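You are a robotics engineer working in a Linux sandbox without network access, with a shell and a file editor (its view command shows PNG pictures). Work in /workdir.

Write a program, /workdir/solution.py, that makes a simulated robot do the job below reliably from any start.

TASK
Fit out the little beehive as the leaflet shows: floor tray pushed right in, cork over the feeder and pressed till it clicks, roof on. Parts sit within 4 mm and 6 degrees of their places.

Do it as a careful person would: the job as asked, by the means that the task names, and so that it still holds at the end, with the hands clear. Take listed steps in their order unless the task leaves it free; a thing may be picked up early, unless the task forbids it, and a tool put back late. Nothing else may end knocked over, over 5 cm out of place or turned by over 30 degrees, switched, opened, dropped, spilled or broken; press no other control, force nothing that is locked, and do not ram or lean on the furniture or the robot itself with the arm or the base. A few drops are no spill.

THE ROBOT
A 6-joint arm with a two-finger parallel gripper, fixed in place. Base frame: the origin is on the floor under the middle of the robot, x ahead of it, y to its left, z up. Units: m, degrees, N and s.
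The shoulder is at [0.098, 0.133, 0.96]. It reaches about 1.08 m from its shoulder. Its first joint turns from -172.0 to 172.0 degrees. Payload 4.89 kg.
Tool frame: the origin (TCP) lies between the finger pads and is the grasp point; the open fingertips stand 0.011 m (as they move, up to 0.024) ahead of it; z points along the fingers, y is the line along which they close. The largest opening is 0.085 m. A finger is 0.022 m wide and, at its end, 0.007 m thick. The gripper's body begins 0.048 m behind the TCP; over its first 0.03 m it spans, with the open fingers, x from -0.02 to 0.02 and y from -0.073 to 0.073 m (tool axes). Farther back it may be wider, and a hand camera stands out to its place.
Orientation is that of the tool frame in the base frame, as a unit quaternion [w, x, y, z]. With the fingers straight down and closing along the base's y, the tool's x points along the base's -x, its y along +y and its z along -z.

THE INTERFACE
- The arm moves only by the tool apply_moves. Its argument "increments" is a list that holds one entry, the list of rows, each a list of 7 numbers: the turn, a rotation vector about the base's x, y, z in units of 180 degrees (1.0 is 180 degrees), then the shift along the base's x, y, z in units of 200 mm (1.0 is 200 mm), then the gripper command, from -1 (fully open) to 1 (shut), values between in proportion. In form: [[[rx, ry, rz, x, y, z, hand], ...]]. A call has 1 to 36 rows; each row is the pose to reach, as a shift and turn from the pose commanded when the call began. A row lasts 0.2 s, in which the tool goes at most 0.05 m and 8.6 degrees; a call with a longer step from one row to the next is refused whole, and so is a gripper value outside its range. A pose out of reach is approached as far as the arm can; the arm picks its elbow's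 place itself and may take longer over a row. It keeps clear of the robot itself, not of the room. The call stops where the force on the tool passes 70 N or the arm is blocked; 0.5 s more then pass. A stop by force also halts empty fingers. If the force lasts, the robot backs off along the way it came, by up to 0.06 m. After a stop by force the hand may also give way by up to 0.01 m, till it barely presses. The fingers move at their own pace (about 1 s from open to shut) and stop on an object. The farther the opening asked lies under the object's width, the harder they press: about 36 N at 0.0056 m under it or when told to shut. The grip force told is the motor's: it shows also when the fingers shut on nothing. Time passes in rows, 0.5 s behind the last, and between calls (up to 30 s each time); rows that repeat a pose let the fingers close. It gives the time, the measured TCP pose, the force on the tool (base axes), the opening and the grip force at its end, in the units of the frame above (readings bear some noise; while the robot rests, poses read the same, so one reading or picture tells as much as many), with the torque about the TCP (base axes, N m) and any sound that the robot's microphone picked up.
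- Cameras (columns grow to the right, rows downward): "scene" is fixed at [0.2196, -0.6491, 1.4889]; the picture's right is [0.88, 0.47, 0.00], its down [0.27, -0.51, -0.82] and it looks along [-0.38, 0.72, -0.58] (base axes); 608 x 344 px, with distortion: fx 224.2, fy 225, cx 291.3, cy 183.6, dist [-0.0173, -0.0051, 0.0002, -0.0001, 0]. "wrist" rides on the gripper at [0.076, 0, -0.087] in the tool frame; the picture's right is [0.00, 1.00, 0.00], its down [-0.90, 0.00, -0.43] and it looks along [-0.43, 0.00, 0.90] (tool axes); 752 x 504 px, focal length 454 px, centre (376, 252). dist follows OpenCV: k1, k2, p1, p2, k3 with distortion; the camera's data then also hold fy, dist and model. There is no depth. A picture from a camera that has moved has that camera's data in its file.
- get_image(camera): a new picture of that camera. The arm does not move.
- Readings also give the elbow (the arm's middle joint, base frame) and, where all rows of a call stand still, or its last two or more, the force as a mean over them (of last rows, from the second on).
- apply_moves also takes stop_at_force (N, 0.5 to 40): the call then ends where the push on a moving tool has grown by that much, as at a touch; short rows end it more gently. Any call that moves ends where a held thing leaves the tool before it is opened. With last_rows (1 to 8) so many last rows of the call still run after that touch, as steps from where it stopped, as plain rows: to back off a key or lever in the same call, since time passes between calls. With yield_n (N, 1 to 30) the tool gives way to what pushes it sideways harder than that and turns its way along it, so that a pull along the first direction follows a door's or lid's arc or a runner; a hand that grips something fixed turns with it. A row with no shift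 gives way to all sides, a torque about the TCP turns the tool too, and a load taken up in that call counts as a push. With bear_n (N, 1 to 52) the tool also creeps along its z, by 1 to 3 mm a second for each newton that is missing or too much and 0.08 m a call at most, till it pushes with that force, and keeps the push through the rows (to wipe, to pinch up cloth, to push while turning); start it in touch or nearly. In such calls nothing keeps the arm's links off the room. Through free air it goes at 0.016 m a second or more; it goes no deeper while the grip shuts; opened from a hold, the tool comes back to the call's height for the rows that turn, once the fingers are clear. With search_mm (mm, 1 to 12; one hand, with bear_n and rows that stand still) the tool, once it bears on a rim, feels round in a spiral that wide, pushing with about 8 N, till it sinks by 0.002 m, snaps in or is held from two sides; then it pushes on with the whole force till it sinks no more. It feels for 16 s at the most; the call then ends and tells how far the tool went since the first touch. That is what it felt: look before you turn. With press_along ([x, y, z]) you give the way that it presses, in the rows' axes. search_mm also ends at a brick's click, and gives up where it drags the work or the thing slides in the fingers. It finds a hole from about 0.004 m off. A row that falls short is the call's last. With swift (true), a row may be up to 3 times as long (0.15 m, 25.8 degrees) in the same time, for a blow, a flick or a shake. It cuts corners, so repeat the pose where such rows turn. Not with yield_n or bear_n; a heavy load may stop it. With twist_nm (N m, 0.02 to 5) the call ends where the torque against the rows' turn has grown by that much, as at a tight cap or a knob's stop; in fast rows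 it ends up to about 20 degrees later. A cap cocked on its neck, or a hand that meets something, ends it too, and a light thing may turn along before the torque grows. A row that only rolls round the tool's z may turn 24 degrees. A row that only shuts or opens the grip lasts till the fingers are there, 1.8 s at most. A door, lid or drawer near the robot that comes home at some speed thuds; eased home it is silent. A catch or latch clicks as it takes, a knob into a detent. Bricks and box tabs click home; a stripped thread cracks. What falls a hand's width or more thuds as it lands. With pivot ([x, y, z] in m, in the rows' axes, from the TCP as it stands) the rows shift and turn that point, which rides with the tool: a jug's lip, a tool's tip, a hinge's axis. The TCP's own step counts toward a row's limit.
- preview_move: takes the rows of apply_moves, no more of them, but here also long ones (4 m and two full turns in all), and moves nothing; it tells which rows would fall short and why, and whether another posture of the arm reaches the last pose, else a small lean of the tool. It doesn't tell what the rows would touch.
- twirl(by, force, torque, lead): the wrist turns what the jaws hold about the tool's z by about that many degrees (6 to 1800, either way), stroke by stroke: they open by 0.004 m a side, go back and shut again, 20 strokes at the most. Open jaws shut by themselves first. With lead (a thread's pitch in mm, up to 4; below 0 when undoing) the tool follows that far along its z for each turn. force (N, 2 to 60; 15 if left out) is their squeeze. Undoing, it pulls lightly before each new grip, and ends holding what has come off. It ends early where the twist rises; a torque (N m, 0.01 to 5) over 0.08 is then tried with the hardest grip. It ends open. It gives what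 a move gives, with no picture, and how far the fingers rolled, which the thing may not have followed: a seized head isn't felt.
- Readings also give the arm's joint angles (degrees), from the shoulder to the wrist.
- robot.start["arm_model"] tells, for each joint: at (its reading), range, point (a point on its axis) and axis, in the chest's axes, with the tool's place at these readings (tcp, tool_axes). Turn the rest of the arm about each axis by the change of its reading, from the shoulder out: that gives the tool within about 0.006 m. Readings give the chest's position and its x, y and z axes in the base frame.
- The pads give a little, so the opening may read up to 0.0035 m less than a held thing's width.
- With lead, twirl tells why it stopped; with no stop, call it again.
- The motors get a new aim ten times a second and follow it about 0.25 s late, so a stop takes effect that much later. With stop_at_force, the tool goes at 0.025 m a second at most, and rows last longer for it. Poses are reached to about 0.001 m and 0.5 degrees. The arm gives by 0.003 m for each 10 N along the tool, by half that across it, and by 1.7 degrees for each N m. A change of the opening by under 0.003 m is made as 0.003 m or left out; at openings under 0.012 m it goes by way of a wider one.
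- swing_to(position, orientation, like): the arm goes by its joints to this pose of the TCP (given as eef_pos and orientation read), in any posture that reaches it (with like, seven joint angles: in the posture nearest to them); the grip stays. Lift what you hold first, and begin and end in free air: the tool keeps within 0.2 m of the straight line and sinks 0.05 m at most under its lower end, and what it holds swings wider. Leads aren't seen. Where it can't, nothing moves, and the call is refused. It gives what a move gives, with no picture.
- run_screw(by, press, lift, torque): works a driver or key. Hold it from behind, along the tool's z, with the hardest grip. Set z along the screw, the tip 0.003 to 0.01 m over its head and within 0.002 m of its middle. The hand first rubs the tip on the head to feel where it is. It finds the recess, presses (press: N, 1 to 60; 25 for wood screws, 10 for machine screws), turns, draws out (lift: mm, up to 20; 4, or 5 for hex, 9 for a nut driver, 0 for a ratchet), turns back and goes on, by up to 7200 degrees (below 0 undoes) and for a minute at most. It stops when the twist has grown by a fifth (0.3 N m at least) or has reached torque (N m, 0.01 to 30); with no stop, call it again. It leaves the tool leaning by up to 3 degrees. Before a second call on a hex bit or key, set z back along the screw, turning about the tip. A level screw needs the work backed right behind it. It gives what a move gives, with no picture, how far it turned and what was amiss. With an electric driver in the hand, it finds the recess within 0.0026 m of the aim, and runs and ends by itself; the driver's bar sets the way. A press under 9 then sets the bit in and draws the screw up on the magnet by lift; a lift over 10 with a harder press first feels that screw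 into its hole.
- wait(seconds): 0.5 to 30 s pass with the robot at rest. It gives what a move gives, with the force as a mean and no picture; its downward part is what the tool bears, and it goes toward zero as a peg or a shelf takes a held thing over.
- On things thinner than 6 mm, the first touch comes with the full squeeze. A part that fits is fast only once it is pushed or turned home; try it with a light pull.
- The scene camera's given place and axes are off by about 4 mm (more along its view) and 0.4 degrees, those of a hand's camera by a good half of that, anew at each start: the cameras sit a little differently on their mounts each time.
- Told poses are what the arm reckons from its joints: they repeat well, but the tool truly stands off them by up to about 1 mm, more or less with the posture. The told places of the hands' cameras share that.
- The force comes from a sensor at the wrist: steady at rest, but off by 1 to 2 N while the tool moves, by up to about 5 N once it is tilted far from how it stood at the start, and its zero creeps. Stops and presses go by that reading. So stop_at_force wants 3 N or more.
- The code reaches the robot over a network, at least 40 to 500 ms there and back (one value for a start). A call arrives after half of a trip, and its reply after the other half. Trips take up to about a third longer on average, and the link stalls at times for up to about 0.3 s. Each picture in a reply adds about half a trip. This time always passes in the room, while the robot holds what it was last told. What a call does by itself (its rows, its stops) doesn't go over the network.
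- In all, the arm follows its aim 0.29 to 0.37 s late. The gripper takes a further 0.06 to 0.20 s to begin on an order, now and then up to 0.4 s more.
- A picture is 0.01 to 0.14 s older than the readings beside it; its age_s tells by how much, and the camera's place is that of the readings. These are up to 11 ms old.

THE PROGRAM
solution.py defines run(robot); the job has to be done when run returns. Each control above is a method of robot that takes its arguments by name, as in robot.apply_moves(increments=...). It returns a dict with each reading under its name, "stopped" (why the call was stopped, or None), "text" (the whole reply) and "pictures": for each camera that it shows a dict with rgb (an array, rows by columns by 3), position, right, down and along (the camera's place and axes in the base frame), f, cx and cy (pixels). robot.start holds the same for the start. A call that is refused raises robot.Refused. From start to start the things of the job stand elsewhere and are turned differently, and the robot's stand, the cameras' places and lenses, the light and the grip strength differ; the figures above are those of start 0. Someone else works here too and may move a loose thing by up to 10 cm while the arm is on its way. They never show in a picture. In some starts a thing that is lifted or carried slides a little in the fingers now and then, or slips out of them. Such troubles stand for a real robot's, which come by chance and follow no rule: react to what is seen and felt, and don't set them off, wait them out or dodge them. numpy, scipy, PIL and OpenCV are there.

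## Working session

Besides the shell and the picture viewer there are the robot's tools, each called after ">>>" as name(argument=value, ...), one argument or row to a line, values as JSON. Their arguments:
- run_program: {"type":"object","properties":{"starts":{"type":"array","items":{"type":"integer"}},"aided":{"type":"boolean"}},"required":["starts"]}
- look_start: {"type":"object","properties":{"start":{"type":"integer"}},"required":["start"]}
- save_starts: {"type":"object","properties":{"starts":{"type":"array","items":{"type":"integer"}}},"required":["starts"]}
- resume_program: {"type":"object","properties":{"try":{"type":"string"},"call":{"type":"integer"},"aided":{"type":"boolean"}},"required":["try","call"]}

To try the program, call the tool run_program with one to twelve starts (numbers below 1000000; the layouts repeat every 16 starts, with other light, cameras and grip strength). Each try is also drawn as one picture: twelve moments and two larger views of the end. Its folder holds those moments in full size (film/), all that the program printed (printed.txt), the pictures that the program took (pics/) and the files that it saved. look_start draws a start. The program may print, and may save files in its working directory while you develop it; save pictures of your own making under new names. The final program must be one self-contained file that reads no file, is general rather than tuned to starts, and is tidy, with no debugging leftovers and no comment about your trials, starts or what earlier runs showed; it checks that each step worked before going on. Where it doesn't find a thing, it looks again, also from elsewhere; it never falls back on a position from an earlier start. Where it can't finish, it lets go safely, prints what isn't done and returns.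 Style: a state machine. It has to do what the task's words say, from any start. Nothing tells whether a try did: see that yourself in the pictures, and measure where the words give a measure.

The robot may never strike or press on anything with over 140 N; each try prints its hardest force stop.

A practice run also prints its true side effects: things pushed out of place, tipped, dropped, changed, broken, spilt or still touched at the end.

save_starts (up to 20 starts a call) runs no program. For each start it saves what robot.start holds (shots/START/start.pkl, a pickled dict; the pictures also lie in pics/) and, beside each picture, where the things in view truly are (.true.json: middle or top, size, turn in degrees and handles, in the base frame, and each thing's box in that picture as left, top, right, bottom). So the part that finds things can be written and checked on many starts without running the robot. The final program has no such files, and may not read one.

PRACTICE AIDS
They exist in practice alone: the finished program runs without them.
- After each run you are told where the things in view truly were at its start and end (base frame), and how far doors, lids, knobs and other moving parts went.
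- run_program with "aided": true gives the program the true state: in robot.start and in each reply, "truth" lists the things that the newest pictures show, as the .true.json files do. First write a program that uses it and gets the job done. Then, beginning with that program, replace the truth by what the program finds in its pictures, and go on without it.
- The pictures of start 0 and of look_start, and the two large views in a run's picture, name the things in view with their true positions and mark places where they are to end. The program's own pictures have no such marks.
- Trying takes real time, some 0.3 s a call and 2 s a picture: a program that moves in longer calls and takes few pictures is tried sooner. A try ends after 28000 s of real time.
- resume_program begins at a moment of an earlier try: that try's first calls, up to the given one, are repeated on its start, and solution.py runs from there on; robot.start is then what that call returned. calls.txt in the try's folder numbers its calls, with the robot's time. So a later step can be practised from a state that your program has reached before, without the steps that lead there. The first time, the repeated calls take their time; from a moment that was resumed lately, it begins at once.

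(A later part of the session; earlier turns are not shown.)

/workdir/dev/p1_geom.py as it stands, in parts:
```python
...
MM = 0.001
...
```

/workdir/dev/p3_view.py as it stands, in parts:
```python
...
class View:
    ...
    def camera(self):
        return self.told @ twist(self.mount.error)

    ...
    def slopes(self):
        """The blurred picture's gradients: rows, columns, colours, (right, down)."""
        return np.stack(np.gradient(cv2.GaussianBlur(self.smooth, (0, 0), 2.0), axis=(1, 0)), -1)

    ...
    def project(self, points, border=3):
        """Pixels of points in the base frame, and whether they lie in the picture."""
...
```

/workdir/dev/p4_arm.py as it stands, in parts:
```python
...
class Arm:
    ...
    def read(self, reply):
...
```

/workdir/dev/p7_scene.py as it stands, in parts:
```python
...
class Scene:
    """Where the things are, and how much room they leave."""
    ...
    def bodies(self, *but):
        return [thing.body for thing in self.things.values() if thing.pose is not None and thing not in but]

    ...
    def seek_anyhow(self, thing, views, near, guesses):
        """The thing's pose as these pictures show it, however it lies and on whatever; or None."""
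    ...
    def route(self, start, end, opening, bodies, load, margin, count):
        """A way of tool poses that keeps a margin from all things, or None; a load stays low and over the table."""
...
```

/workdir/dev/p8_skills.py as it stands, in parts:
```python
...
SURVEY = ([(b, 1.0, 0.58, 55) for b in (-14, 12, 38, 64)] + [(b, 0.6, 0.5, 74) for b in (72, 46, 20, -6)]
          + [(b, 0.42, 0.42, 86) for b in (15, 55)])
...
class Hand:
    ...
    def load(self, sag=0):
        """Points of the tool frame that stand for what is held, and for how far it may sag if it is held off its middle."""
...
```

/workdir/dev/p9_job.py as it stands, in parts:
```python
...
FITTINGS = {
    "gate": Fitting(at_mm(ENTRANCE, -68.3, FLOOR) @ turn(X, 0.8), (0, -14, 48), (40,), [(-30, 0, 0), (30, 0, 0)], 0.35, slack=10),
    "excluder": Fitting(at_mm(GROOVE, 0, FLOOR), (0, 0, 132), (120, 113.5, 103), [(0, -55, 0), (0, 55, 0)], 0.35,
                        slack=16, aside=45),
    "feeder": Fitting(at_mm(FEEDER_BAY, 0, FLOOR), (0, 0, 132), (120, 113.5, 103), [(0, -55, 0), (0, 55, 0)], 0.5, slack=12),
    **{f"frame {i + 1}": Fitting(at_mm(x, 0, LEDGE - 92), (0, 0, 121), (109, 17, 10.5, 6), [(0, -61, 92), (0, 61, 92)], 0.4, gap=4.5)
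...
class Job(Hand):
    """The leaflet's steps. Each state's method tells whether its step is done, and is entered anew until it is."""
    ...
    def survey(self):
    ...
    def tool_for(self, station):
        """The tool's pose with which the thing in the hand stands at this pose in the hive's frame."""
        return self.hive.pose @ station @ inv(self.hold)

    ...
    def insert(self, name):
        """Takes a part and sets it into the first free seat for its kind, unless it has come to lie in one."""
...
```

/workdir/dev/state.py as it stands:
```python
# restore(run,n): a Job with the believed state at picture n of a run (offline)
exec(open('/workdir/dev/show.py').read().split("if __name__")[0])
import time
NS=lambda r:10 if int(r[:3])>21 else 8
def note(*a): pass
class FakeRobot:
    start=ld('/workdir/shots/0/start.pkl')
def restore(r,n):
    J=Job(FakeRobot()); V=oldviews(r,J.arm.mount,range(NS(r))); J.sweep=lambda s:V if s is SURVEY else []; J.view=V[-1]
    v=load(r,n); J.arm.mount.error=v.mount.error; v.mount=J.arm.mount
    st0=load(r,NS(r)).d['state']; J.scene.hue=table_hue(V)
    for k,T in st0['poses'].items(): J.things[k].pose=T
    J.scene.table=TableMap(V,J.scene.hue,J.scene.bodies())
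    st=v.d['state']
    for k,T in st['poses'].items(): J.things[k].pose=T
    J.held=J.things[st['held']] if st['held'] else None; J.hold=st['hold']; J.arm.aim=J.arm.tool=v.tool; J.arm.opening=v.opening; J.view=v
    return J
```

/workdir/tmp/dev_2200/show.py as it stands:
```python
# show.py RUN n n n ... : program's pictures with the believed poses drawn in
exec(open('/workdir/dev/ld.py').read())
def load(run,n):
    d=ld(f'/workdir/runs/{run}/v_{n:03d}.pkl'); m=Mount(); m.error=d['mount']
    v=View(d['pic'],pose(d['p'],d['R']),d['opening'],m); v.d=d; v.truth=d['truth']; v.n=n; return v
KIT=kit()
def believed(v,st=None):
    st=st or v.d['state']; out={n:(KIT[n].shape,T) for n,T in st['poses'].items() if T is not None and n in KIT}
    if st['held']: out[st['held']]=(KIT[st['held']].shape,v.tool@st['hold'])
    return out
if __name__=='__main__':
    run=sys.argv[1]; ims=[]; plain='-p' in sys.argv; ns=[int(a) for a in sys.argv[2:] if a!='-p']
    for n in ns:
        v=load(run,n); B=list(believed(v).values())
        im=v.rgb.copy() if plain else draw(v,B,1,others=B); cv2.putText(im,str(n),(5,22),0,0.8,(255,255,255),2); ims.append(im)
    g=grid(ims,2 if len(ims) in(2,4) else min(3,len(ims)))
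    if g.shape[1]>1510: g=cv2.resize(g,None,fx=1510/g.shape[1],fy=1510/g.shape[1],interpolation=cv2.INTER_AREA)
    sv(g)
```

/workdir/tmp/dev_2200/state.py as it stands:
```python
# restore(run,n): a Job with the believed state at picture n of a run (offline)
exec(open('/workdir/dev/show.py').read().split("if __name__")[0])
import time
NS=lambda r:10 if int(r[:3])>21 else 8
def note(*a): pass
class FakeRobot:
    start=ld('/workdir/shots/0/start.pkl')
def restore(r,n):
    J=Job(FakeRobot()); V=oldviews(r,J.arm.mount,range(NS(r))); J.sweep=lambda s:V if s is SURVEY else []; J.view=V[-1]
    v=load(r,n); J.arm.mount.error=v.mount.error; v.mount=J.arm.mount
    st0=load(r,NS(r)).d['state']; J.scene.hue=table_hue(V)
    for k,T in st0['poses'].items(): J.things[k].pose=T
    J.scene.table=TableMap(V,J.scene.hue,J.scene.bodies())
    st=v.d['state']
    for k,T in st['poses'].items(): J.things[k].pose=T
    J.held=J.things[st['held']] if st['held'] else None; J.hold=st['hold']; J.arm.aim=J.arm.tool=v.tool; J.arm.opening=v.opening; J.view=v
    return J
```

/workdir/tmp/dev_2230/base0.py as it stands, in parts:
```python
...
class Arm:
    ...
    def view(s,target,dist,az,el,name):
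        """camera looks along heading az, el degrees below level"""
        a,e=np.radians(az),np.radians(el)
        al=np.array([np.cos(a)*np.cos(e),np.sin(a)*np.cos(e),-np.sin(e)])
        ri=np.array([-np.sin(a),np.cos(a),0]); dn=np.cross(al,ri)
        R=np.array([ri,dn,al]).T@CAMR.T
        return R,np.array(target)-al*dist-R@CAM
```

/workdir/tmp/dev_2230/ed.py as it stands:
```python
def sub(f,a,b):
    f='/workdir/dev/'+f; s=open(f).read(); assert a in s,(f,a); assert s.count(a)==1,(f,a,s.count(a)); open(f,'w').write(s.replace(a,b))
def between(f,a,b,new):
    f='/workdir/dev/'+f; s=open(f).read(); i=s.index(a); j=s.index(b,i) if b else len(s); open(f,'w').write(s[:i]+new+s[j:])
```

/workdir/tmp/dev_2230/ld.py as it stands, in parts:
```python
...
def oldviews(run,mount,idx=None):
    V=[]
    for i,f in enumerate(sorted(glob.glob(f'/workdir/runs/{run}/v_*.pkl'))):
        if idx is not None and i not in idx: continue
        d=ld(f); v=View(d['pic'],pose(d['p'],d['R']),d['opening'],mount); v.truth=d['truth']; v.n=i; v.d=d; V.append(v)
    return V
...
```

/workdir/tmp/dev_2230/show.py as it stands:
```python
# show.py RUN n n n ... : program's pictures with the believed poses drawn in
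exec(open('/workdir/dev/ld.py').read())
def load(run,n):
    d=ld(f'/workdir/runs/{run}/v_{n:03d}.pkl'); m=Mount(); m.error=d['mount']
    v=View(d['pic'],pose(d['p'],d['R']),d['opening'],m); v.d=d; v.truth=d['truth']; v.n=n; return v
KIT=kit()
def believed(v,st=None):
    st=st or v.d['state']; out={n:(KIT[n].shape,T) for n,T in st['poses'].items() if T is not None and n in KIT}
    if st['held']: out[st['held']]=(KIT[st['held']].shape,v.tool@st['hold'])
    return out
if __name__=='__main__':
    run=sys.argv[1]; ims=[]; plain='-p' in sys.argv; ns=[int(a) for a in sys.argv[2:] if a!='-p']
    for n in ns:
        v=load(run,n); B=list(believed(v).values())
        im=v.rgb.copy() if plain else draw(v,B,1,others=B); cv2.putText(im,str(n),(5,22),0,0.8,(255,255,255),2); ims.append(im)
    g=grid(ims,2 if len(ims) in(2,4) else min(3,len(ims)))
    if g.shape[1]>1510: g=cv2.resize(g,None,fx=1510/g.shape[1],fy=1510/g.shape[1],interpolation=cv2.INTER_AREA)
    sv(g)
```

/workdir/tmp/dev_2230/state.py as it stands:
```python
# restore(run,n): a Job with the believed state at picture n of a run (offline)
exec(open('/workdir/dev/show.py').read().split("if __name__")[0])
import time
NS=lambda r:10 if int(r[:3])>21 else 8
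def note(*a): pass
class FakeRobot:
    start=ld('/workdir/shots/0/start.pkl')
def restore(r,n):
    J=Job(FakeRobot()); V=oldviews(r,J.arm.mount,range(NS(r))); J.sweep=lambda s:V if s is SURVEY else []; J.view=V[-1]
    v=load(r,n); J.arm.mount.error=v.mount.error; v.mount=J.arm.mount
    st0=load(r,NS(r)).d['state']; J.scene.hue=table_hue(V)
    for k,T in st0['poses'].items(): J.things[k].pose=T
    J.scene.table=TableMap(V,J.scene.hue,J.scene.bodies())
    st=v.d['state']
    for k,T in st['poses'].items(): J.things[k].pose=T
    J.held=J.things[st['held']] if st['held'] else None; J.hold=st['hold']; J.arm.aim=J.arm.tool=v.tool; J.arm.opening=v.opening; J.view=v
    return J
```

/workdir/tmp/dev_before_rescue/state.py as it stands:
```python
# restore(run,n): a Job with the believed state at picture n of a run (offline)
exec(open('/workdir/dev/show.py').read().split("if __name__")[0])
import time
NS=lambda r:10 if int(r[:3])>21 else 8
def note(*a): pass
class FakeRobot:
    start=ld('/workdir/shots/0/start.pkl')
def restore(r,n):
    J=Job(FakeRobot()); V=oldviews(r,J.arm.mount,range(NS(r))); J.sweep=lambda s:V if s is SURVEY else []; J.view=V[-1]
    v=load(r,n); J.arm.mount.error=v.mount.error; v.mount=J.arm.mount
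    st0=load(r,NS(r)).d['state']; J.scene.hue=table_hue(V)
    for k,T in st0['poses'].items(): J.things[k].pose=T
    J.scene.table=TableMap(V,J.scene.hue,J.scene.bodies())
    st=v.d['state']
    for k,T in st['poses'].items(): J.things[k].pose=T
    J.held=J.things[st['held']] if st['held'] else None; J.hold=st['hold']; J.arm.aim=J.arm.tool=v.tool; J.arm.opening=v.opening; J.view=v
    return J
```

View /workdir/runs/039_start128/film.png

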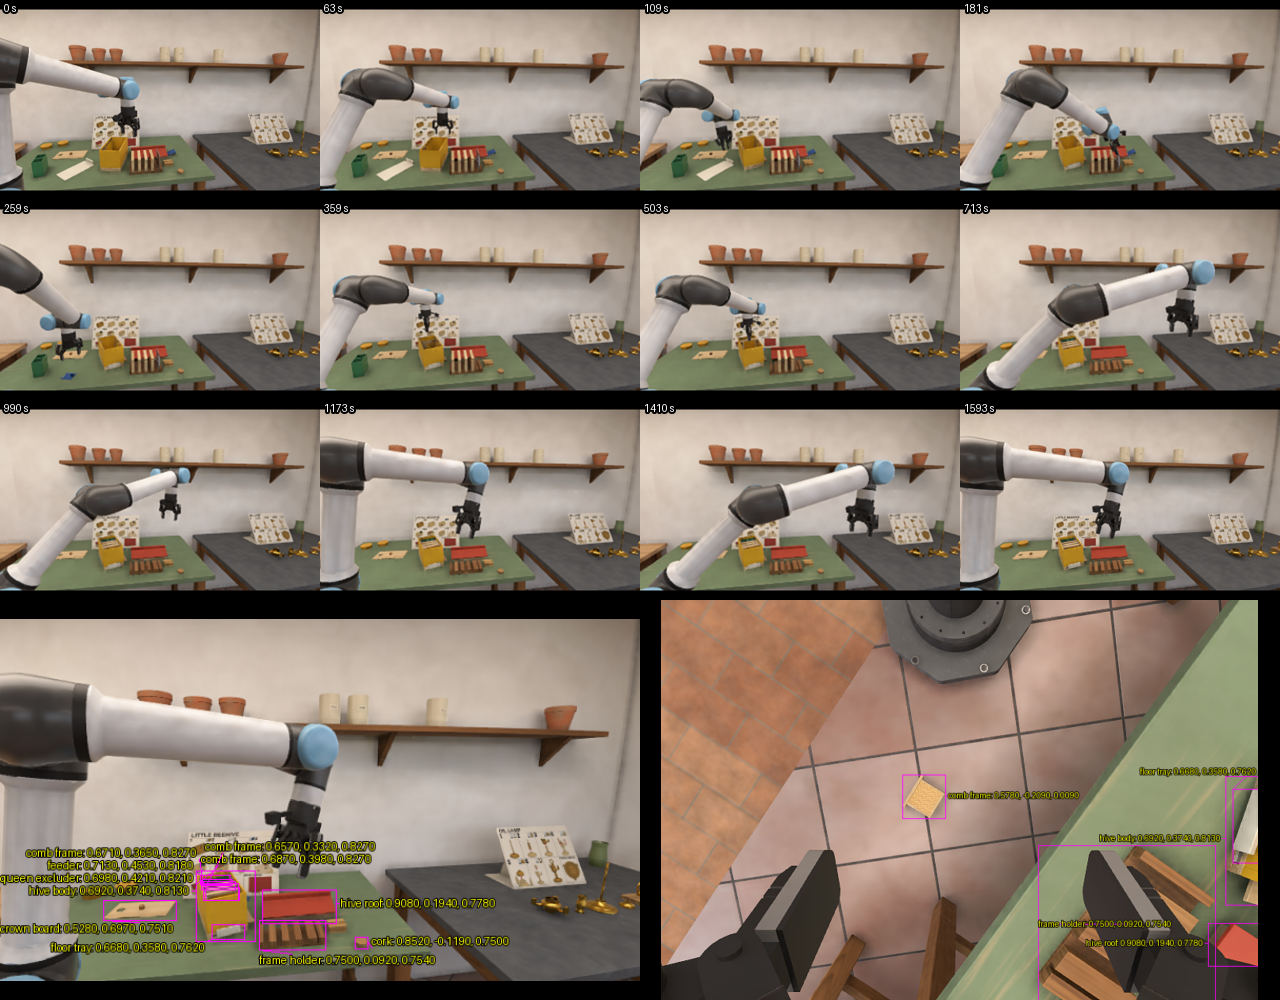

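```bash
cd /workdir; sed -n '/STATE put the frame 4/,/TROUBLE/p' runs/039_start128/log.txt | head -20; grep -n "^26[0-3] " -A3 runs/039_start128/replies.txt | cut -c1-400 | head -30; time timeout 300 python3 dev/surveys.py 039_start127
```

```text
#252 v76 t599 STATE put the frame 4 in
#252 v76 t599 grasp frame 4 [0.0 0.0 118.4|127.3 -127.3 0.0] 0.175 [0.   0.   0.09]
#255 v77 t606 refit rack [0.2 -0.2 -0.0|-0.0 -0.0 0.1] 0.6489 279
#255 v77 t606 refit frame 4 [-0.2 -0.2 0.2|0.0 -0.0 -0.1] 0.9374 100
#256 v77 t608 settle 0 [0.121 0.087 0.005]
#257 v78 t608 near 0.9194 106
#259 v78 t612 grip frame 4 0.0179 37 [-0.79  0.04  0.69]
#259 v78 t612 draw out [0.0 0.0 35.0|0.0 0.0 0.0]
#261 v79 t615 hold frame 4 0.9159 77 [0.2 0.1 0.1|-0.0 -0.0 0.1]
#261 v79 t615 sight 169
#262 v79 t620    reply stopped in row 19: the held thing left the tool; the commanded pose is now the measured one [-0.2  0.2  0. ] 
#262 v79 t620 TROUBLE the frame 4 slipped out of the fingers
#263 v79 t623 STATE put the frame 4 in
#272 v83 t639 refit hive [-0.4 -0.5 0.5|0.0 0.0 -0.1] 0.578 1742
#272 v83 t639 refit roof [0.6 0.5 -0.1|-0.0 -0.0 -0.1] 0.7157 878
#272 v83 t639 refit rack [-0.1 -0.3 0.3|0.0 0.0 -0.2] 0.6803 1099
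#272 v83 t639 refit gate holder [0.7 -1.8 1.4|0.1 -0.0 -0.3] 0.6018 399
#272 v83 t639 refit cork [-1.8 0.9 1.2|-0.0 -0.0 -0.5] 0.6173 150
#272 v83 t639 anyhow frame 4 0.3476 [985.9 487.7 756.0|46.5 7.9 -114.4] 0.3859 555 -0.02474 0.001179
#292 v93 t685 refit hive [0.4 -0.6 -0.6|-0.0 -0.0 0.1] 0.6811 1220
2216:261 time: 620.2
2217-eef_pos: [0.7322, 0.2644, 1.0311]
2218-orientation: [0.0, 0.961, -0.276, 0.003]
2219-force: [-0.2, 0.2, 0.0]
--
2229:262 time: 622.7
2230-eef_pos: [0.7321, 0.2646, 1.0901]
2231-orientation: [-0.001, 0.961, -0.276, 0.002]
2232-force: [-0.7, 0.0, -0.7]
--
2242:263 time: 625.2
2243-eef_pos: [0.7749, 0.1904, 1.1835]
2244-orientation: [0.004, 0.866, -0.499, 0.003]
2245-force: [-1.2, 0.5, -0.1]
039_start127 25s 1s moved 33 mm 60 deg 
real	0m27.002s
user	0m39.423s
sys	0m1.016s
```

```bash
cd /workdir; cat dev/state.py; cat > tmp/m1.py <<'EOF'
import sys,os,resource,tracemalloc; A=sys.argv[1:]; sys.argv=['x']
exec(open('/workdir/dev/state.py').read())
def rss(): return resource.getrusage(resource.RUSAGE_SELF).ru_maxrss/1024
print('base',rss())
run=A[0]
J=Job(FakeRobot()); V=oldviews(run,J.arm.mount,range(10)); J.sweep=lambda s:V if s is SURVEY else []; J.view=V[-1]
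print('views',rss())
s0=Scene.seek
def seek(self,thing,*a):
    t=time.time(); r=s0(self,thing,*a); print(thing.name,'%.1fs'%(time.time()-t),rss(),flush=True); return r
Scene.seek=seek
J.survey(); print('end',rss())
EOF
python3 tmp/m1.py 039_start127; free -m
```

```text
# restore(run,n): a Job with the believed state at picture n of a run (offline)
exec(open('/workdir/dev/show.py').read().split("if __name__")[0])
import time
NS=lambda r:10 if int(r[:3])>21 else 8
def note(*a): pass
class FakeRobot:
    start=ld('/workdir/shots/0/start.pkl')
def restore(r,n):
    J=Job(FakeRobot()); V=oldviews(r,J.arm.mount,range(NS(r))); J.sweep=lambda s:V if s is SURVEY else []; J.view=V[-1]
    v=load(r,n); J.arm.mount.error=v.mount.error; v.mount=J.arm.mount
    st0=load(r,NS(r)).d['state']; J.scene.hue=table_hue(V)
    for k,T in st0['poses'].items(): J.things[k].pose=T
    J.scene.table=TableMap(V,J.scene.hue,J.scene.bodies())
    st=v.d['state']
    for k,T in st['poses'].items(): J.things[k].pose=T
    J.held=J.things[st['held']] if st['held'] else None; J.hold=st['hold']; J.arm.aim=J.arm.tool=v.tool; J.arm.opening=v.opening; J.view=v
    return J
base 90.25390625
views 156.46875
hive 1.6s 413.98828125
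roof 1.2s 413.98828125
crown board 2.0s 413.98828125
floor tray 2.1s 413.98828125
feeder 0.6s 413.98828125
rack 10.1s 414.6640625
gate 4.1s 414.6640625
gate holder 1.5s 414.6640625
cork 1.5s 414.6640625
end 414.6640625
               total        used        free      shared  buff/cache   available
Mem:            3984         380        2591          13        1269        3604
Swap:              0           0           0
```

```bash
cd /workdir; cat dev/p3_view.py
```

```text
# ---------------------------------------------------------------- pictures and edge fitting

class Mount:
    """How the hand camera truly sits, as a correction to its told place, and how firmly that is known."""

    def __init__(self):
        self.error = np.zeros(6)
        self.firmness = np.diag(1 / spread((3, 3, 3, 0.25, 0.25, 0.25)) ** 2)


class View:
    """A picture of the hand camera."""

    def __init__(self, picture, tool, opening, mount):
        self.rgb, self.tool, self.opening, self.mount = picture["rgb"], tool, opening, mount
        axes = np.array([picture["right"], picture["down"], picture["along"]], float).T
        u, _, vt = np.linalg.svd(axes)
        self.told = pose(picture["position"], u @ vt)
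        self.f = np.array([picture["f"], picture.get("fy", picture["f"])])
        self.centre = np.array([picture["cx"], picture["cy"]]) - 0.5
        self.dist = np.array(picture.get("dist", np.zeros(5)), float)
        self.size = np.array(self.rgb.shape[1::-1])
        self.smooth = cv2.GaussianBlur(np.sqrt(self.rgb.astype(np.float32) + 8) * 16, (0, 0), 0.7)
        self.hand, self.shades = self._hand_mask(), {}

    @property
    def camera(self):
        return self.told @ twist(self.mount.error)

    def slopes(self):
        """The blurred picture's gradients: rows, columns, colours, (right, down)."""
        return np.stack(np.gradient(cv2.GaussianBlur(self.smooth, (0, 0), 2.0), axis=(1, 0)), -1)

    def seen_from(self, tool):
        """The same camera with the tool at another pose, to tell what would be in sight from there."""
        view = copy.copy(self)
        view.told, view.tool = tool @ inv(self.tool) @ self.told, tool
        return view

    def _hand_mask(self):
        mask = np.zeros(self.rgb.shape[:2], np.uint8)
        for corners in finger_outlines(self.opening):
            uv = self.project(move(self.tool, corners))[0]
            cv2.fillConvexPoly(mask, cv2.convexHull(uv.astype(np.int32)), 1)
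        return cv2.dilate(mask, np.ones((9, 9), np.uint8)) > 0

    def project(self, points, border=3):
        """Pixels of points in the base frame, and whether they lie in the picture."""
        q = move(inv(self.camera), points)
        xy = q[..., :2] / np.maximum(q[..., 2:], 0.005)
        ahead = q[..., 2] > 0.02
        if self.dist.any():
            k1, k2, p1, p2, k3 = self.dist
            x, y = xy[..., 0], xy[..., 1]
            r = np.minimum(x * x + y * y, 2.0)
            xy = xy * (1 + r * (k1 + r * (k2 + r * k3)))[..., None] + np.stack(
                [2 * p1 * x * y + p2 * (r + 2 * x * x), p1 * (r + 2 * y * y) + 2 * p2 * x * y], -1)
        uv = xy * self.f + self.centre
        return uv, ahead & (uv > border).all(-1) & (uv < self.size - 1 - border).all(-1)

    def pixels(self, points):
        """Rows and columns of points, and whether the camera can see them past the fingers."""
        uv, inside = self.project(points)
        col = np.clip(uv[..., 0] + 0.5, 0, self.size[0] - 1).astype(int)
        row = np.clip(uv[..., 1] + 0.5, 0, self.size[1] - 1).astype(int)
        return row, col, inside & ~self.hand[row, col]

    def rays(self, step):
        """Directions, in the base frame, through the middles of squares of so many pixels; of depth one."""
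        uv = np.stack(np.meshgrid(*(np.arange(n // step) * step + (step - 1) / 2 for n in self.size)), -1)
        K = np.array([[self.f[0], 0, self.centre[0]], [0, self.f[1], self.centre[1]], [0, 0, 1]])
        xy = cv2.undistortPoints(uv.reshape(-1, 1, 2), K, self.dist).reshape(uv.shape)
        return np.insert(xy, 2, 1, axis=2) @ self.camera[:3, :3].T

    def unhidden(self, points, things):
        clear = np.ones(len(points), bool)
        for shape, T in things:
            back = inv(T)
            clear &= ~shape.hides(move(back, points), move(back, self.camera[:3, 3]))
        return clear

    def visible(self, shape, T, others=(), past_hand=False):
        """Indices of the shape's edge points that show in this picture."""
        sight = move(inv(T), self.camera[:3, 3]) - shape.points
        distance = np.linalg.norm(sight, axis=1)
        sight /= distance[:, None]
        a, b = np.sum(sight * shape.left, 1), np.sum(sight * shape.right, 1)
        narrower = np.minimum(a * shape.widths[:, 0], b * shape.widths[:, 1]) * self.f[0] / distance
        points = move(T, shape.points)
        seen = self.project(points)[1] if past_hand else self.pixels(points)[2]
        seen &= (a * b < 0) | shape.sharp & (np.minimum(a, b) > 0.05) & (narrower > 2.5)
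        k = np.flatnonzero(seen & (np.abs(np.sum(sight * shape.tangents, 1)) < 0.999))
        lifted = move(T, shape.points[k] + 0.2 * MM * (shape.left[k] + shape.right[k]))
        return k[self.unhidden(lifted, [(shape, T), *others])]

    def edge_hits(self, shape, T, k, reach):
        """For edge points: their pixels, normals, the offsets to the likeliest picture edge, and the trust in it.

        An edge is trusted as far as one of its sides is plain.
        """
        uv = self.project(move(T, shape.points[k]))[0]
        along = self.project(move(T, shape.points[k] + 0.2 * MM * shape.tangents[k]))[0] - uv
        along /= np.linalg.norm(along, axis=1, keepdims=True) + 1e-9
        normal = np.stack([-along[:, 1], along[:, 0]], 1)
        steps = np.arange(-np.ceil(reach) - 6, np.ceil(reach) + 6.1, 0.5)
        spots = uv[:, None] + steps[None, :, None] * normal[:, None]
        profile = 0
        for side in (-2, -1, 0, 1, 2):
            at = (spots + side * along[:, None]).astype(np.float32)
            profile = profile + cv2.remap(self.smooth, at[..., 0], at[..., 1], cv2.INTER_LINEAR) / 5
        slope = np.linalg.norm(profile[:, 2:] - profile[:, :-2], axis=2)
        before, peak, after = slope[:, 10:-12], slope[:, 11:-11], slope[:, 12:-10]
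        offsets = steps[12:-12] + 0.25 * (before - after) / np.minimum(before - 2 * peak + after, -1e-6)
        busy = cv2.blur(slope, (7, 1))
        plain = 1 / (1 + (np.minimum(busy[:, 3:-19], busy[:, 19:-3]) / 7) ** 2)
        is_peak = (peak >= before) & (peak > after) & (peak > 3.5)
        merit = np.where(is_peak, np.sqrt(np.minimum(peak, 40)) * plain * np.exp(-(offsets / reach) ** 2), 0)
        best = np.arange(len(k)), merit.argmax(1)
        return uv, normal, offsets[best], (merit[best] > 0.5) * plain[best]

    def equations(self, shape, T, k, reach):
        """Weighted least-squares rows that draw the edges onto the picture's: by the thing's twist, by the mount's."""
        _, normal, offset, trust = self.edge_hits(shape, T, k, reach)
        p = shape.points[k]
        to_camera = inv(self.camera) @ T
        q = move(to_camera, p)
        n = normal * self.f / q[:, 2:]
        pull = np.c_[n, -np.sum(n * q[:, :2], 1) / q[:, 2]]
        local = pull @ to_camera[:3, :3]
        weight = np.sqrt(trust / (1 + (offset / (0.25 * reach)) ** 2))
        by_thing = np.c_[local, np.cross(p, local)] * weight[:, None]
        by_mount = -np.c_[pull, np.cross(q, pull)] * weight[:, None]
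        return by_thing, by_mount, offset * weight


ON_TABLE = (50, 50, 0.02, 0.01, 0.01, 30)
FREE = (20, 20, 20, 20, 20, 20)


def spread(sigmas):
    """A pose's uncertainty, from mm and degrees to m and radians."""
    return np.array(sigmas, float) * np.r_[[MM] * 3, [np.pi / 180] * 3]


def fit(views, shape, T, sigmas=ON_TABLE, others=(), reaches=(6, 4, 3, 2, 2, 1.5, 1.5), pivot=np.eye(4), prior=None):
    """Draws the pose T onto the pictures' edges; sigmas tell how far it may stray from the prior, in the pivot's axes."""
    carry = np.kron(np.eye(2), pivot[:3, :3])
    carry[:3, 3:] = np.cross(pivot[:3, 3], np.eye(3)).T @ pivot[:3, :3]
    prior = T if prior is None else prior
    stiff = np.diag(1 / spread(sigmas) ** 2)
    for i, reach in enumerate(reaches):
        if i % 3 == 0:
            seen = [(v, k) for v in views for k in [v.visible(shape, T, others)] if len(k)]
        off = inv(prior @ pivot) @ T @ pivot
        H, g = stiff.copy(), -stiff @ np.r_[off[:3, 3], rotvec(off)]
        for view, k in seen:
            J, _, r = view.equations(shape, T, k, reach)
            J = J @ carry
            H += J.T @ J
            g += J.T @ r
        T = T @ pivot @ twist(np.linalg.solve(H, g)) @ inv(pivot)
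    return twist(np.r_[T[:3, 3], rotvec(T)])


def edge_match(views, shape, T, others=(), among=None):
    """The share of the shape's visible edge points, or of some among them, that lie on a picture edge, and their number."""
    good = total = 0
    for view in views:
        k = view.visible(shape, T, others)
        k = k if among is None else k[among[k]]
        if len(k):
            _, _, offset, trust = view.edge_hits(shape, T, k, 2.0)
            good += np.sum(trust * np.exp(-(offset / 1.1) ** 2))
            total += len(k)
    return good / max(total, 1), total


def own_edges(views, shape, T, rival, others):
    """How well the pictures show those edges that the shape has at the pose T and lacks at a rival pose."""
    own = KDTree(move(rival, shape.points)).query(move(T, shape.points))[0] > 6 * MM
    match, count = edge_match(views, shape, T, others, own)
    return match * count / (count + 20)


def search(views, shape, T, sigmas, others=(), pivot=np.eye(4), keep=5):
    """Fits from the pose T and from the likeliest poses round it; gives the best fit's pose, match and edge count."""
    count = 2500 if keep else 1
    draws = np.random.default_rng(0).normal(size=(count, 6)) * np.linspace(0.15, 1, count)[:, None] ** 0.5
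    steps = np.tile(np.eye(4), (len(draws), 1, 1))
    steps[:, :3, 3], turns = np.split(draws * spread(sigmas), 2, axis=1)
    steps[:, :3, :3] = Rotation.from_rotvec(turns).as_matrix()
    poses, scores = T @ pivot @ steps @ inv(pivot), np.zeros(len(draws))
    for view in views:
        k = view.visible(shape, T, others)
        if len(k):
            k = k[::1 + len(k) // 200]
            normals = view.edge_hits(shape, T, k, 1)[1]
            row, col, seen = view.pixels(shape.points[k] @ poses[:, :3, :3].transpose(0, 2, 1) + poses[:, None, :3, 3])
            across = np.linalg.norm(np.sum(view.slopes[row, col] * normals[:, None], -1), axis=-1)
            scores += np.sum(np.sqrt(np.minimum(across, 12)) * seen, 1)
    starts, corners = [T], shape.cage[::1 + len(shape.cage) // 12]
    for start in poses[np.argsort(-scores)[:60]]:
        if len(starts) <= keep and all(np.abs(move(start, corners) - move(s, corners)).max() > 2.5 * MM for s in starts):
            starts.append(start)
    fits = [fit(views, shape, start, sigmas, others, (8, 5, 4, 3, 2, 2, 1.5, 1.5), pivot, T) for start in starts]
    found = [(F, *edge_match(views, shape, F, others)) for F in fits]
    return max(found, key=lambda f: f[1] * f[2] ** 0.3 * (1.03 if f is found[0] else 1))


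def calibrate(mount, views, things):
    """Fits the camera's mount to the open finger pads and to things (shape, pose) on the table; gives their poses."""
    pads, things = pad_shape(views[0].opening), [(shape, levelled(T)) for shape, T in things]
    stiff, prior = np.tile(1 / spread(ON_TABLE) ** 2, 1 + len(things)), mount.error
    for reach in (4, 3, 3, 2, 2, 1.5, 1.5, 1.5):
        H, g = np.diag(stiff), np.zeros(len(stiff))
        H[:6, :6], g[:6] = mount.firmness, mount.firmness @ (prior - mount.error)
        for view in views:
            for i, (shape, T) in enumerate(things):
                k = view.visible(shape, T, things[:i] + things[i + 1:])
                if len(k):
                    by_thing, by_mount, r = view.equations(shape, T, k, reach)
                    J, at = np.c_[by_mount, by_thing], np.r_[0:6, 6 + 6 * i:12 + 6 * i]
                    H[np.ix_(at, at)] += J.T @ J
                    g[at] += J.T @ r
            _, J, r = view.equations(pads, view.tool, view.visible(pads, view.tool, past_hand=True), reach + 1)
            H[:6, :6] += J.T @ J / len(views)
            g[:6] += J.T @ r / len(views)
        step = np.linalg.solve(H, g).reshape(-1, 6)
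        mount.error = mount.error + step[0]
        things = [(shape, T @ twist(s)) for (shape, T), s in zip(things, step[1:])]
    mount.firmness = np.linalg.inv(np.linalg.inv(H)[:6, :6])
    return [T for _, T in things]


def line_up(mount, views):
    """A first guess of the mount: the shift that puts the finger pads' edges on the strongest edges in the pictures."""
    view, pads = views[0], pad_shape(views[0].opening)
    mean = cv2.GaussianBlur(np.mean([v.smooth.mean(-1) for v in views], 0), (0, 0), 1.5)
    slopes = np.stack(np.gradient(mean)[::-1], -1)
    k = view.visible(pads, view.tool, past_hand=True)
    normals, points = view.edge_hits(pads, view.tool, k, 1)[1], move(view.tool, pads.points[k])
    shifts = np.array(list(itertools.product(np.arange(-6, 6.1, 0.5) * MM, repeat=3)))
    uv = view.project(points - (shifts @ view.camera[:3, :3].T)[:, None])[0]
    col, row = np.clip(uv + 0.5, 0, view.size - 1).astype(int).transpose(2, 0, 1)
    mount.error = mount.error + np.r_[shifts[np.sqrt(np.abs(np.sum(slopes[row, col] * normals, -1))).sum(1).argmax()], 0, 0, 0]
```

```bash
cd /workdir; cat > tmp/p.py <<'EOF'
import sys; sys.path.insert(0,'dev')
from ed import *
f='p3_view.py'
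between(f,'''    shifts = np.array(list(itertools.product(np.arange(-6, 6.1, 0.5)''','''@@@END''','') if False else None
s=open('/workdir/dev/'+f).read()
i=s.index('    shifts = np.array(list(itertools.product(np.arange(-6, 6.1, 0.5)')
s=s[:i]+'''    shifts, scores = np.array(list(itertools.product(np.arange(-6, 6.1, 0.5) * MM, repeat=3))), []
    for some in np.array_split(shifts, 25):
        uv = view.project(points - (some @ view.camera[:3, :3].T)[:, None])[0]
        col, row = np.clip(uv + 0.5, 0, view.size - 1).astype(int).transpose(2, 0, 1)
        scores.extend(np.sqrt(np.abs(np.sum(slopes[row, col] * normals, -1))).sum(1))
    mount.error = mount.error + np.r_[shifts[np.argmax(scores)], 0, 0, 0]
'''
open('/workdir/dev/'+f,'w').write(s)
EOF
python3 tmp/p.py; python3 tmp/m1.py 039_start127; sed -n 1,176p dev/p7_scene.py
```

```text
base 90.23828125
views 156.4296875
hive 1.7s 238.17578125
roof 1.3s 258.0390625
crown board 2.1s 273.61328125
floor tray 2.1s 297.2890625
feeder 0.7s 297.2890625
rack 10.5s 411.06640625
gate 4.4s 411.06640625
gate holder 1.6s 411.06640625
cork 1.6s 411.06640625
end 411.06640625


# ---------------------------------------------------------------- the table and what stands on it

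class TableMap:
    """The table's outline and the heights of whatever stands on it besides the things of the job."""

    CELL, CORNER, SIZE = 0.01, np.array([-0.3, -0.8]), (180, 220)
    LEVELS = (0.03, 0.06, 0.1, 0.16, 0.3)

    def __init__(self, views, hue, bodies):
        cells = np.stack(np.meshgrid(*map(np.arange, self.SIZE), indexing="ij"), -1) * self.CELL + self.CORNER
        clear = np.zeros((1 + len(self.LEVELS), *self.SIZE), bool)
        other, shown = np.zeros((2, *self.SIZE), bool)
        for view in views:
            green = cv2.medianBlur(np.uint8(likeness(view, "table", hue) > 0.4), 5) > 0
            hidden = covered(view, bodies)
            for i, level in enumerate((0,) + self.LEVELS):
                row, col, seen = view.pixels(np.insert(cells, 2, TABLE + level, axis=2))
                clear[i] |= seen & green[row, col]
                if i == 0:
                    other |= seen & ~hidden[row, col]
                    shown |= seen
        bare = cv2.morphologyEx(np.uint8(clear[0]), cv2.MORPH_OPEN, np.ones((5, 5), np.uint8))
        top, taken = np.zeros((2, *self.SIZE), np.uint8)
        cv2.fillConvexPoly(top, cv2.convexHull(cv2.findNonZero(bare)), 1)
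        for shape, T in bodies:
            cv2.fillConvexPoly(taken, cv2.convexHull(np.int32(self.cell(move(T, shape.corners)))[::-1].T.copy()), 1)
        self.inside = cv2.distanceTransform(top, cv2.DIST_L2, 5) * self.CELL
        strange = (self.inside > 0.025) & ~clear[0] & (other | ~shown) & ~cv2.dilate(taken, np.ones((3, 3), np.uint8)).astype(bool)
        strange = cv2.morphologyEx(np.uint8(strange), cv2.MORPH_OPEN, np.ones((3, 3), np.uint8)) > 0
        self.away = [cv2.distanceTransform(np.uint8(~strange | c), cv2.DIST_L2, 5) * self.CELL - self.CELL
                     for c in np.logical_or.accumulate(clear[:-1])]

    def cell(self, points):
        index = np.clip(np.round((points[..., :2] - self.CORNER) / self.CELL), 0, np.array(self.SIZE) - 1).astype(int)
        return index[..., 0], index[..., 1]

    def depth(self, points):
        """How far the points are from the unknown things."""
        at = self.cell(points)
        return np.min([np.maximum(away[at], points[..., 2] - TABLE - level) for away, level in zip(self.away, self.LEVELS)], 0)

    def margin(self, points):
        """How far the points lie within the table's edge."""
        return self.inside[self.cell(points)]


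Find = collections.namedtuple("Find", "merit pose match count support afloat")


class Scene:
    """Where the things are, and how much room they leave."""

    def __init__(self, kinematics):
        self.kinematics, self.things = kinematics, kit()
        self.hue = self.table = None
        racked = [(f"frame {i + 1}", x) for i, x in enumerate(RACK_SLOTS)] + [("excluder", RACK_SHEET)]
        for name, x in racked:
            self.things[name].holder, self.things[name].seat = self.things["rack"], at_mm(x, 0, 8)

    def contents(self, holder):
        return [thing for thing in self.things.values() if thing.holder is holder]

    def bodies(self, *but):
        return [thing.body for thing in self.things.values() if thing.pose is not None and thing not in but]

    def place(self, thing, T):
        """Notes a thing's pose; what sits in it goes along."""
        thing.pose, thing.lost = T, False
        for part in self.contents(thing):
            part.pose = T @ part.seat

    def cells(self, step, near=None, within=0.0):
        """Places on the table, all over it or near a point."""
        cells = np.array(list(itertools.product(np.arange(-0.2, 1.4, step), np.arange(-0.7, 1.3, step))))
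        reach = np.linalg.norm(cells - self.kinematics.shoulder[:2], axis=1)
        keep = (reach > 0.25) & (reach < 1.25)
        return cells[keep if near is None else keep & (np.linalg.norm(cells - near[:2], axis=1) < within)]

    def looks(self, thing):
        """The shape and the blot by which a thing is known; the rack is known by what stands in it."""
        if thing.name != "rack":
            return thing.shape, thing.blot
        parts = [[Solid(move(t.seat, s.corners) / MM, s.drawn) for s in t.shape.solids] for t in self.contents(thing)]
        bars = [solids[0] for t, solids in zip(self.contents(thing), parts) if t.shape is FRAME]
        return Shape("wood", sum(parts, RACK.solids), 7), Blot("wood", bars or outline_of(*RACK.solids), 10)

    def seek(self, thing, views, near=None, within=0.2):
        """The thing's pose as these pictures show it, or None."""
        (shape, blot), others = self.looks(thing), self.bodies(thing, *self.contents(thing))
        screens = [(s, at) for s, at in others if s.radius > 0.06]
        shades = [(v, np.where(covered(v, screens), np.nan, likeness(v, blot.colour, self.hue))) for v in views]
        cells = self.cells(1.2 * blot.blur, near, within)
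        guesses = [g for rest in thing.rests for g in blot.guesses(shades, rest, cells)]
        guesses = sorted(guesses, key=lambda g: -g[0])[:12]
        sigmas = (30, 30, 30, 15, 15, 15) if len(thing.rests) > 1 else (50, 50, 1, 0.5, 0.5, 30)
        best, found = 1.0, None
        for contrast, T in guesses:
            if contrast > 0.55 * guesses[0][0]:
                T = fit(views, shape, T, sigmas, others, (8, 6, 4, 3, 3, 2, 2, 1.5))
                merit = 1.5 * edge_match(views, shape, T, others)[0] + blot.contrast(shades, T[None], 4 * MM)[0]
                if merit > best and not any(s.depth(move(inv(at) @ T, shape.middle[None]))[0] < 0 for s, at in others):
                    best, found = merit, T
        if found is None:
            return None
        middle = shift(*move(found, blot.middle))
        turned = fit(views, shape, middle @ turn(Z, 180) @ inv(middle) @ found, sigmas, others)
        return turned if own_edges(views, shape, turned, found, others) > own_edges(views, shape, found, turned, others) + 0.1 else found

    def seek_anyhow(self, thing, views, near, guesses):
        """The thing's pose as these pictures show it, however it lies and on whatever; or None."""
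        shape, others, random = thing.shape, self.bodies(thing, *self.contents(thing)), np.random.default_rng(len(views))
        clues, size = [Clues(v, shape, others, self.table, self.hue) for v in views], shape.radius
        skin, centre = shape.skin[0], shift(*thing.centre)

        def worth(poses, maps, count):
            gaps = self.gaps(skin[:count // 5] @ poses[:, :3, :3].transpose(0, 2, 1) + poses[:, None, :3, 3], others, strange=False)
            support = sum(c.support(m, shape, poses, count) for c, m in zip(clues, maps)) / min(len(views), 4)
            return support - 2 * np.clip(-gaps / 0.01 - 0.3, 0, 1).mean(1) - np.clip(gaps.min(1) / 0.2 - 0.05, 0, 1)

        def fitted(T, keep):
            T = fit(views, shape, T, (6, 6, 6, 8, 8, 8), others, (10, 8, 6, 4, 3, 3, 2, 2, 1.5), centre)
            T, match, count = search(views, shape, T, (3, 3, 3, 3, 3, 3), others, centre, keep)
            afloat = self.gaps(move(T, np.vstack([skin, shape.points])), others, strange=False).min()
            support = worth(T[None], maps, 800)[0]
            return Find(match * count / (count + 40) + support / 2 - np.clip(afloat / 0.03 - 0.08, 0, 0.2), T, match, count, support, afloat)

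        def proof(find, most):
            match, count = edge_match(views, shape, find.pose, others, thing.telltales)
            return ((find.match - 0.1) * find.count / most + (match - 0.2) * count / (count + 30) / 2 + find.support / 3
                    - np.clip(-find.afloat / 0.03 - 0.12, 0, 0.3) - np.clip(find.afloat / 0.03 - 0.08, 0, 0.2))

        cells = self.cells(size / 4, near, 0.25)
        cells = cells[self.table.margin(cells) > 0]
        spots = np.vstack([np.insert(cells, 2, TABLE + h, axis=1) for h in np.arange(0.01, 0.26, size / 4)])
        votes = sum(np.sqrt(np.maximum(c.read(c.blurred(size / 4).max(0)[None] + 0.2, spots, 0), 0)) for c in clues)
        starts, maps = [], [c.blurred(size / 10) for c in clues]
        for _ in range(8):
            spot = spots[votes.argmax()]
            votes[np.linalg.norm(spots - spot, axis=1) < 0.7 * size] = 0
            poses = shift(*spot) @ jitters(random, 2500, size / 3, None) @ inv(centre)
            starts += list(poses[np.argsort(-worth(poses, maps, 100))[:10]])
        poses = np.array(starts)
        for keep, scale in zip(np.geomspace(80, 12, 14), np.geomspace(0.3, 0.025, 14)):
            tries = poses[:, None] @ centre @ jitters(random, 60, size * scale / 2, scale) @ inv(centre)
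            maps = [c.blurred(size * scale / 3) for c in clues]
            scores = worth(tries.reshape(-1, 4, 4), maps, 250).reshape(len(poses), -1)
            poses = np.array(thing.distinct(tries[np.arange(len(poses)), scores.argmax(1)][np.argsort(-scores.max(1))])[:int(keep)])
        found = sorted((fitted(T, 0) for T in (*poses, *guesses) if T is not None), key=lambda f: -f.merit)
        found += [fitted(T, 4) for T in thing.distinct(f.pose @ flip for f in found[:2] for flip in thing.flips)]
        best = max(found, key=lambda f: f.merit)
        note("anyhow", thing, *best)
        if best.merit < 0.5:
            return None
        rivals = [f for f in found if f.merit > 0.6 * best.merit and apart(f.pose @ centre, best.pose @ centre)[0] < size / 3]
        note("proof", *max(rivals, key=lambda f: proof(f, max(r.count for r in rivals) + 1)))
        return max(rivals, key=lambda f: proof(f, max(r.count for r in rivals) + 1)).pose

    def gaps(self, points, bodies, table=True, radii=0.0, strange=True):
        """How far the points, or spheres round them, are from these bodies, the unknown things and the table."""
        flat, radii = points.reshape(-1, 3), np.broadcast_to(radii, points.shape[:-1]).ravel()
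        gap = np.minimum(flat[:, 2] - TABLE + (not table), self.table.depth(flat) if strange else 1.0)
        for shape, T in bodies:
            near = np.flatnonzero(np.sum((flat - move(T, shape.middle)) ** 2, 1) < (shape.radius + np.minimum(gap, 0.2)) ** 2)
            local = move(inv(T), flat[near])
            depth = np.maximum(shape.low - local, local - shape.high).max(1)
            close = np.flatnonzero(depth < np.minimum(gap[near], radii[near] + 0.03))
            for part in np.array_split(close, 1 + len(close) // 3000):
                depth[part] = shape.depth(local[part])
            gap[near] = np.minimum(gap[near], depth)
        return (gap - radii).reshape(points.shape[:-1])

    def fallen(self, thing, T):
        """Where a thing comes to stand if it sinks straight down from the pose T."""
        falls = np.arange(0, 0.5, 0.004)
```

```bash
cd /workdir; sed -n '/^class Blot/,/^class Clues/p' dev/p5_find.py
```

```text
class Blot:
    """A thing's look from afar: solids of one colour, known by the contrast across their outlines."""

    def __init__(self, colour, solids, blur):
        self.colour, self.blur = colour, blur * MM
        rows = np.vstack([s.edge_points(2.2 * blur) for s in solids])
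        self.points, _, self.left, self.right = np.split(rows[:, :12], 4, axis=1)
        self.outward = (self.left + self.right) / np.linalg.norm(self.left + self.right, axis=1, keepdims=True)
        self.middle = self.points.mean(0)
        self.radius = np.linalg.norm(self.points - self.middle, axis=1).max()

    def contrast(self, shades, poses, blur):
        """For a stack of poses, how well the outline parts this colour from others in the (view, shade) pairs."""
        total, count = np.zeros(len(poses)), np.zeros(len(poses))
        for view, shade in shades:
            near = np.flatnonzero(view.project(poses[:, :3] @ np.r_[self.middle, 1], -250)[1])
            eyes = np.einsum("nji,nj->ni", poses[near, :3, :3], view.camera[:3, 3] - poses[near, :3, 3])
            a, b = (eyes @ n.T - np.sum(self.points * n, 1) for n in (self.left, self.right))
            i, k = np.nonzero(a * b < 0)
            T = poses[near[i]]
            at = np.einsum("nij,nj->ni", T[:, :3, :3], self.points[k]) + T[:, :3, 3]
            out = np.einsum("nij,nj->ni", T[:, :3, :3], self.outward[k]) * blur
            sides = [np.where(seen, shade[row, col], np.nan) for row, col, seen in map(view.pixels, (at - out, at + out))]
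            known = ~np.isnan(sides[0] - sides[1])
            total += np.bincount(near[i[known]], (sides[0] - sides[1])[known], len(poses))
            count += np.bincount(near[i[known]], minlength=len(poses))
        return total / (count + 0.12 * len(self.points))

    def guesses(self, shades, rest, cells, keep=6):
        """The likeliest poses over the table's cells, for the thing lying as the pose rest tells."""
        middle = move(rest, self.middle)
        rest = shift(-middle[0], -middle[1]) @ rest
        present = np.zeros(len(cells), bool)
        for view, shade in shades:
            size = int(view.f[0] * self.radius / max(view.camera[2, 3] - TABLE - middle[2], 0.1)) | 1
            row, col, seen = view.pixels(np.c_[cells, np.full(len(cells), TABLE + middle[2])])
            present |= seen & (cv2.blur(np.nan_to_num(shade), (size, size))[row, col] > 0.08)
        spin = min(np.degrees(1.3 * self.blur / self.radius), 20)
        places = np.array([(x, y, a) for x, y in cells[present] for a in np.arange(0, 360, spin)]).reshape(-1, 3)

        def score(batch, blur):
            return np.concatenate([self.contrast(shades, planars(batch[i:i + 4000]) @ rest, blur)
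                                   for i in range(0, len(batch), 4000)])

        found, scores = [], score(places, self.blur) if len(places) else np.zeros(1)
        steps = np.array(list(itertools.product((0, -1, 1), repeat=3))) * (self.blur, self.blur, spin)
        while len(found) < keep and scores.max() > 0.12:
            place = places[scores.argmax()]
            scores[(np.hypot(*(places[:, :2] - place[:2]).T) < self.radius / 2) & (np.abs(wrap(places[:, 2] - place[2])) < 50)] = 0
            for share in (0.7, 0.5, 0.35, 0.25, 0.15, 0.1):
                near = score(place + share * steps, max(min(1.5 * share, 1) * self.blur, 3 * MM))
                place = place + share * steps[near.argmax()]
            found.append((near.max(), planar(*place) @ rest))
        return found


class Clues:
```

```bash
cd /workdir; sed -i 's/planars(batch\[i:i + 4000\])/planars(batch[i:i + 800])/; s/range(0, len(batch), 4000)/range(0, len(batch), 800)/' dev/p5_find.py; python3 tmp/m1.py 039_start127; cat > tmp/m2.py <<'EOF'
import sys,os,resource,tracemalloc; A=sys.argv[1:]; sys.argv=['x']
exec(open('/workdir/dev/state.py').read())
J=restore('039_start128',79)
tracemalloc.start()
def pk(n):
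    print(n,tracemalloc.get_traced_memory()[1]/1e6,time.time()-t0[0]); tracemalloc.reset_peak(); t0[0]=time.time()
t0=[time.time()]
J.grasp=J.held.grasps[0]
f=FITTINGS['frame 4']; T=J.tool_for(f.above@f.seat)
for c in (50,100):
    w=J.scene.route(J.arm.aim,T,J.arm.opening,J.scene.bodies(J.held),J.load(36),0.02,c); pk('route')
V=[load('039_start128',i) for i in range(84,94)]
th=J.held; J.held=None
J.scene.seek_anyhow(th,V,None,[]); pk('anyhow')
EOF
python3 tmp/m2.py
```

```text
base 90.515625
views 156.68359375
hive 1.8s 206.78515625
roof 1.3s 221.703125
crown board 2.1s 245.0
floor tray 2.3s 261.15234375
feeder 0.7s 278.1484375
rack 9.8s 291.2109375
gate 4.1s 297.23828125
gate holder 1.5s 318.73828125
cork 1.6s 320.953125
end 320.953125
route 26.011077 0.6553032398223877
route 52.023117 1.2276782989501953
anyhow 432.751679 24.31584596633911
```

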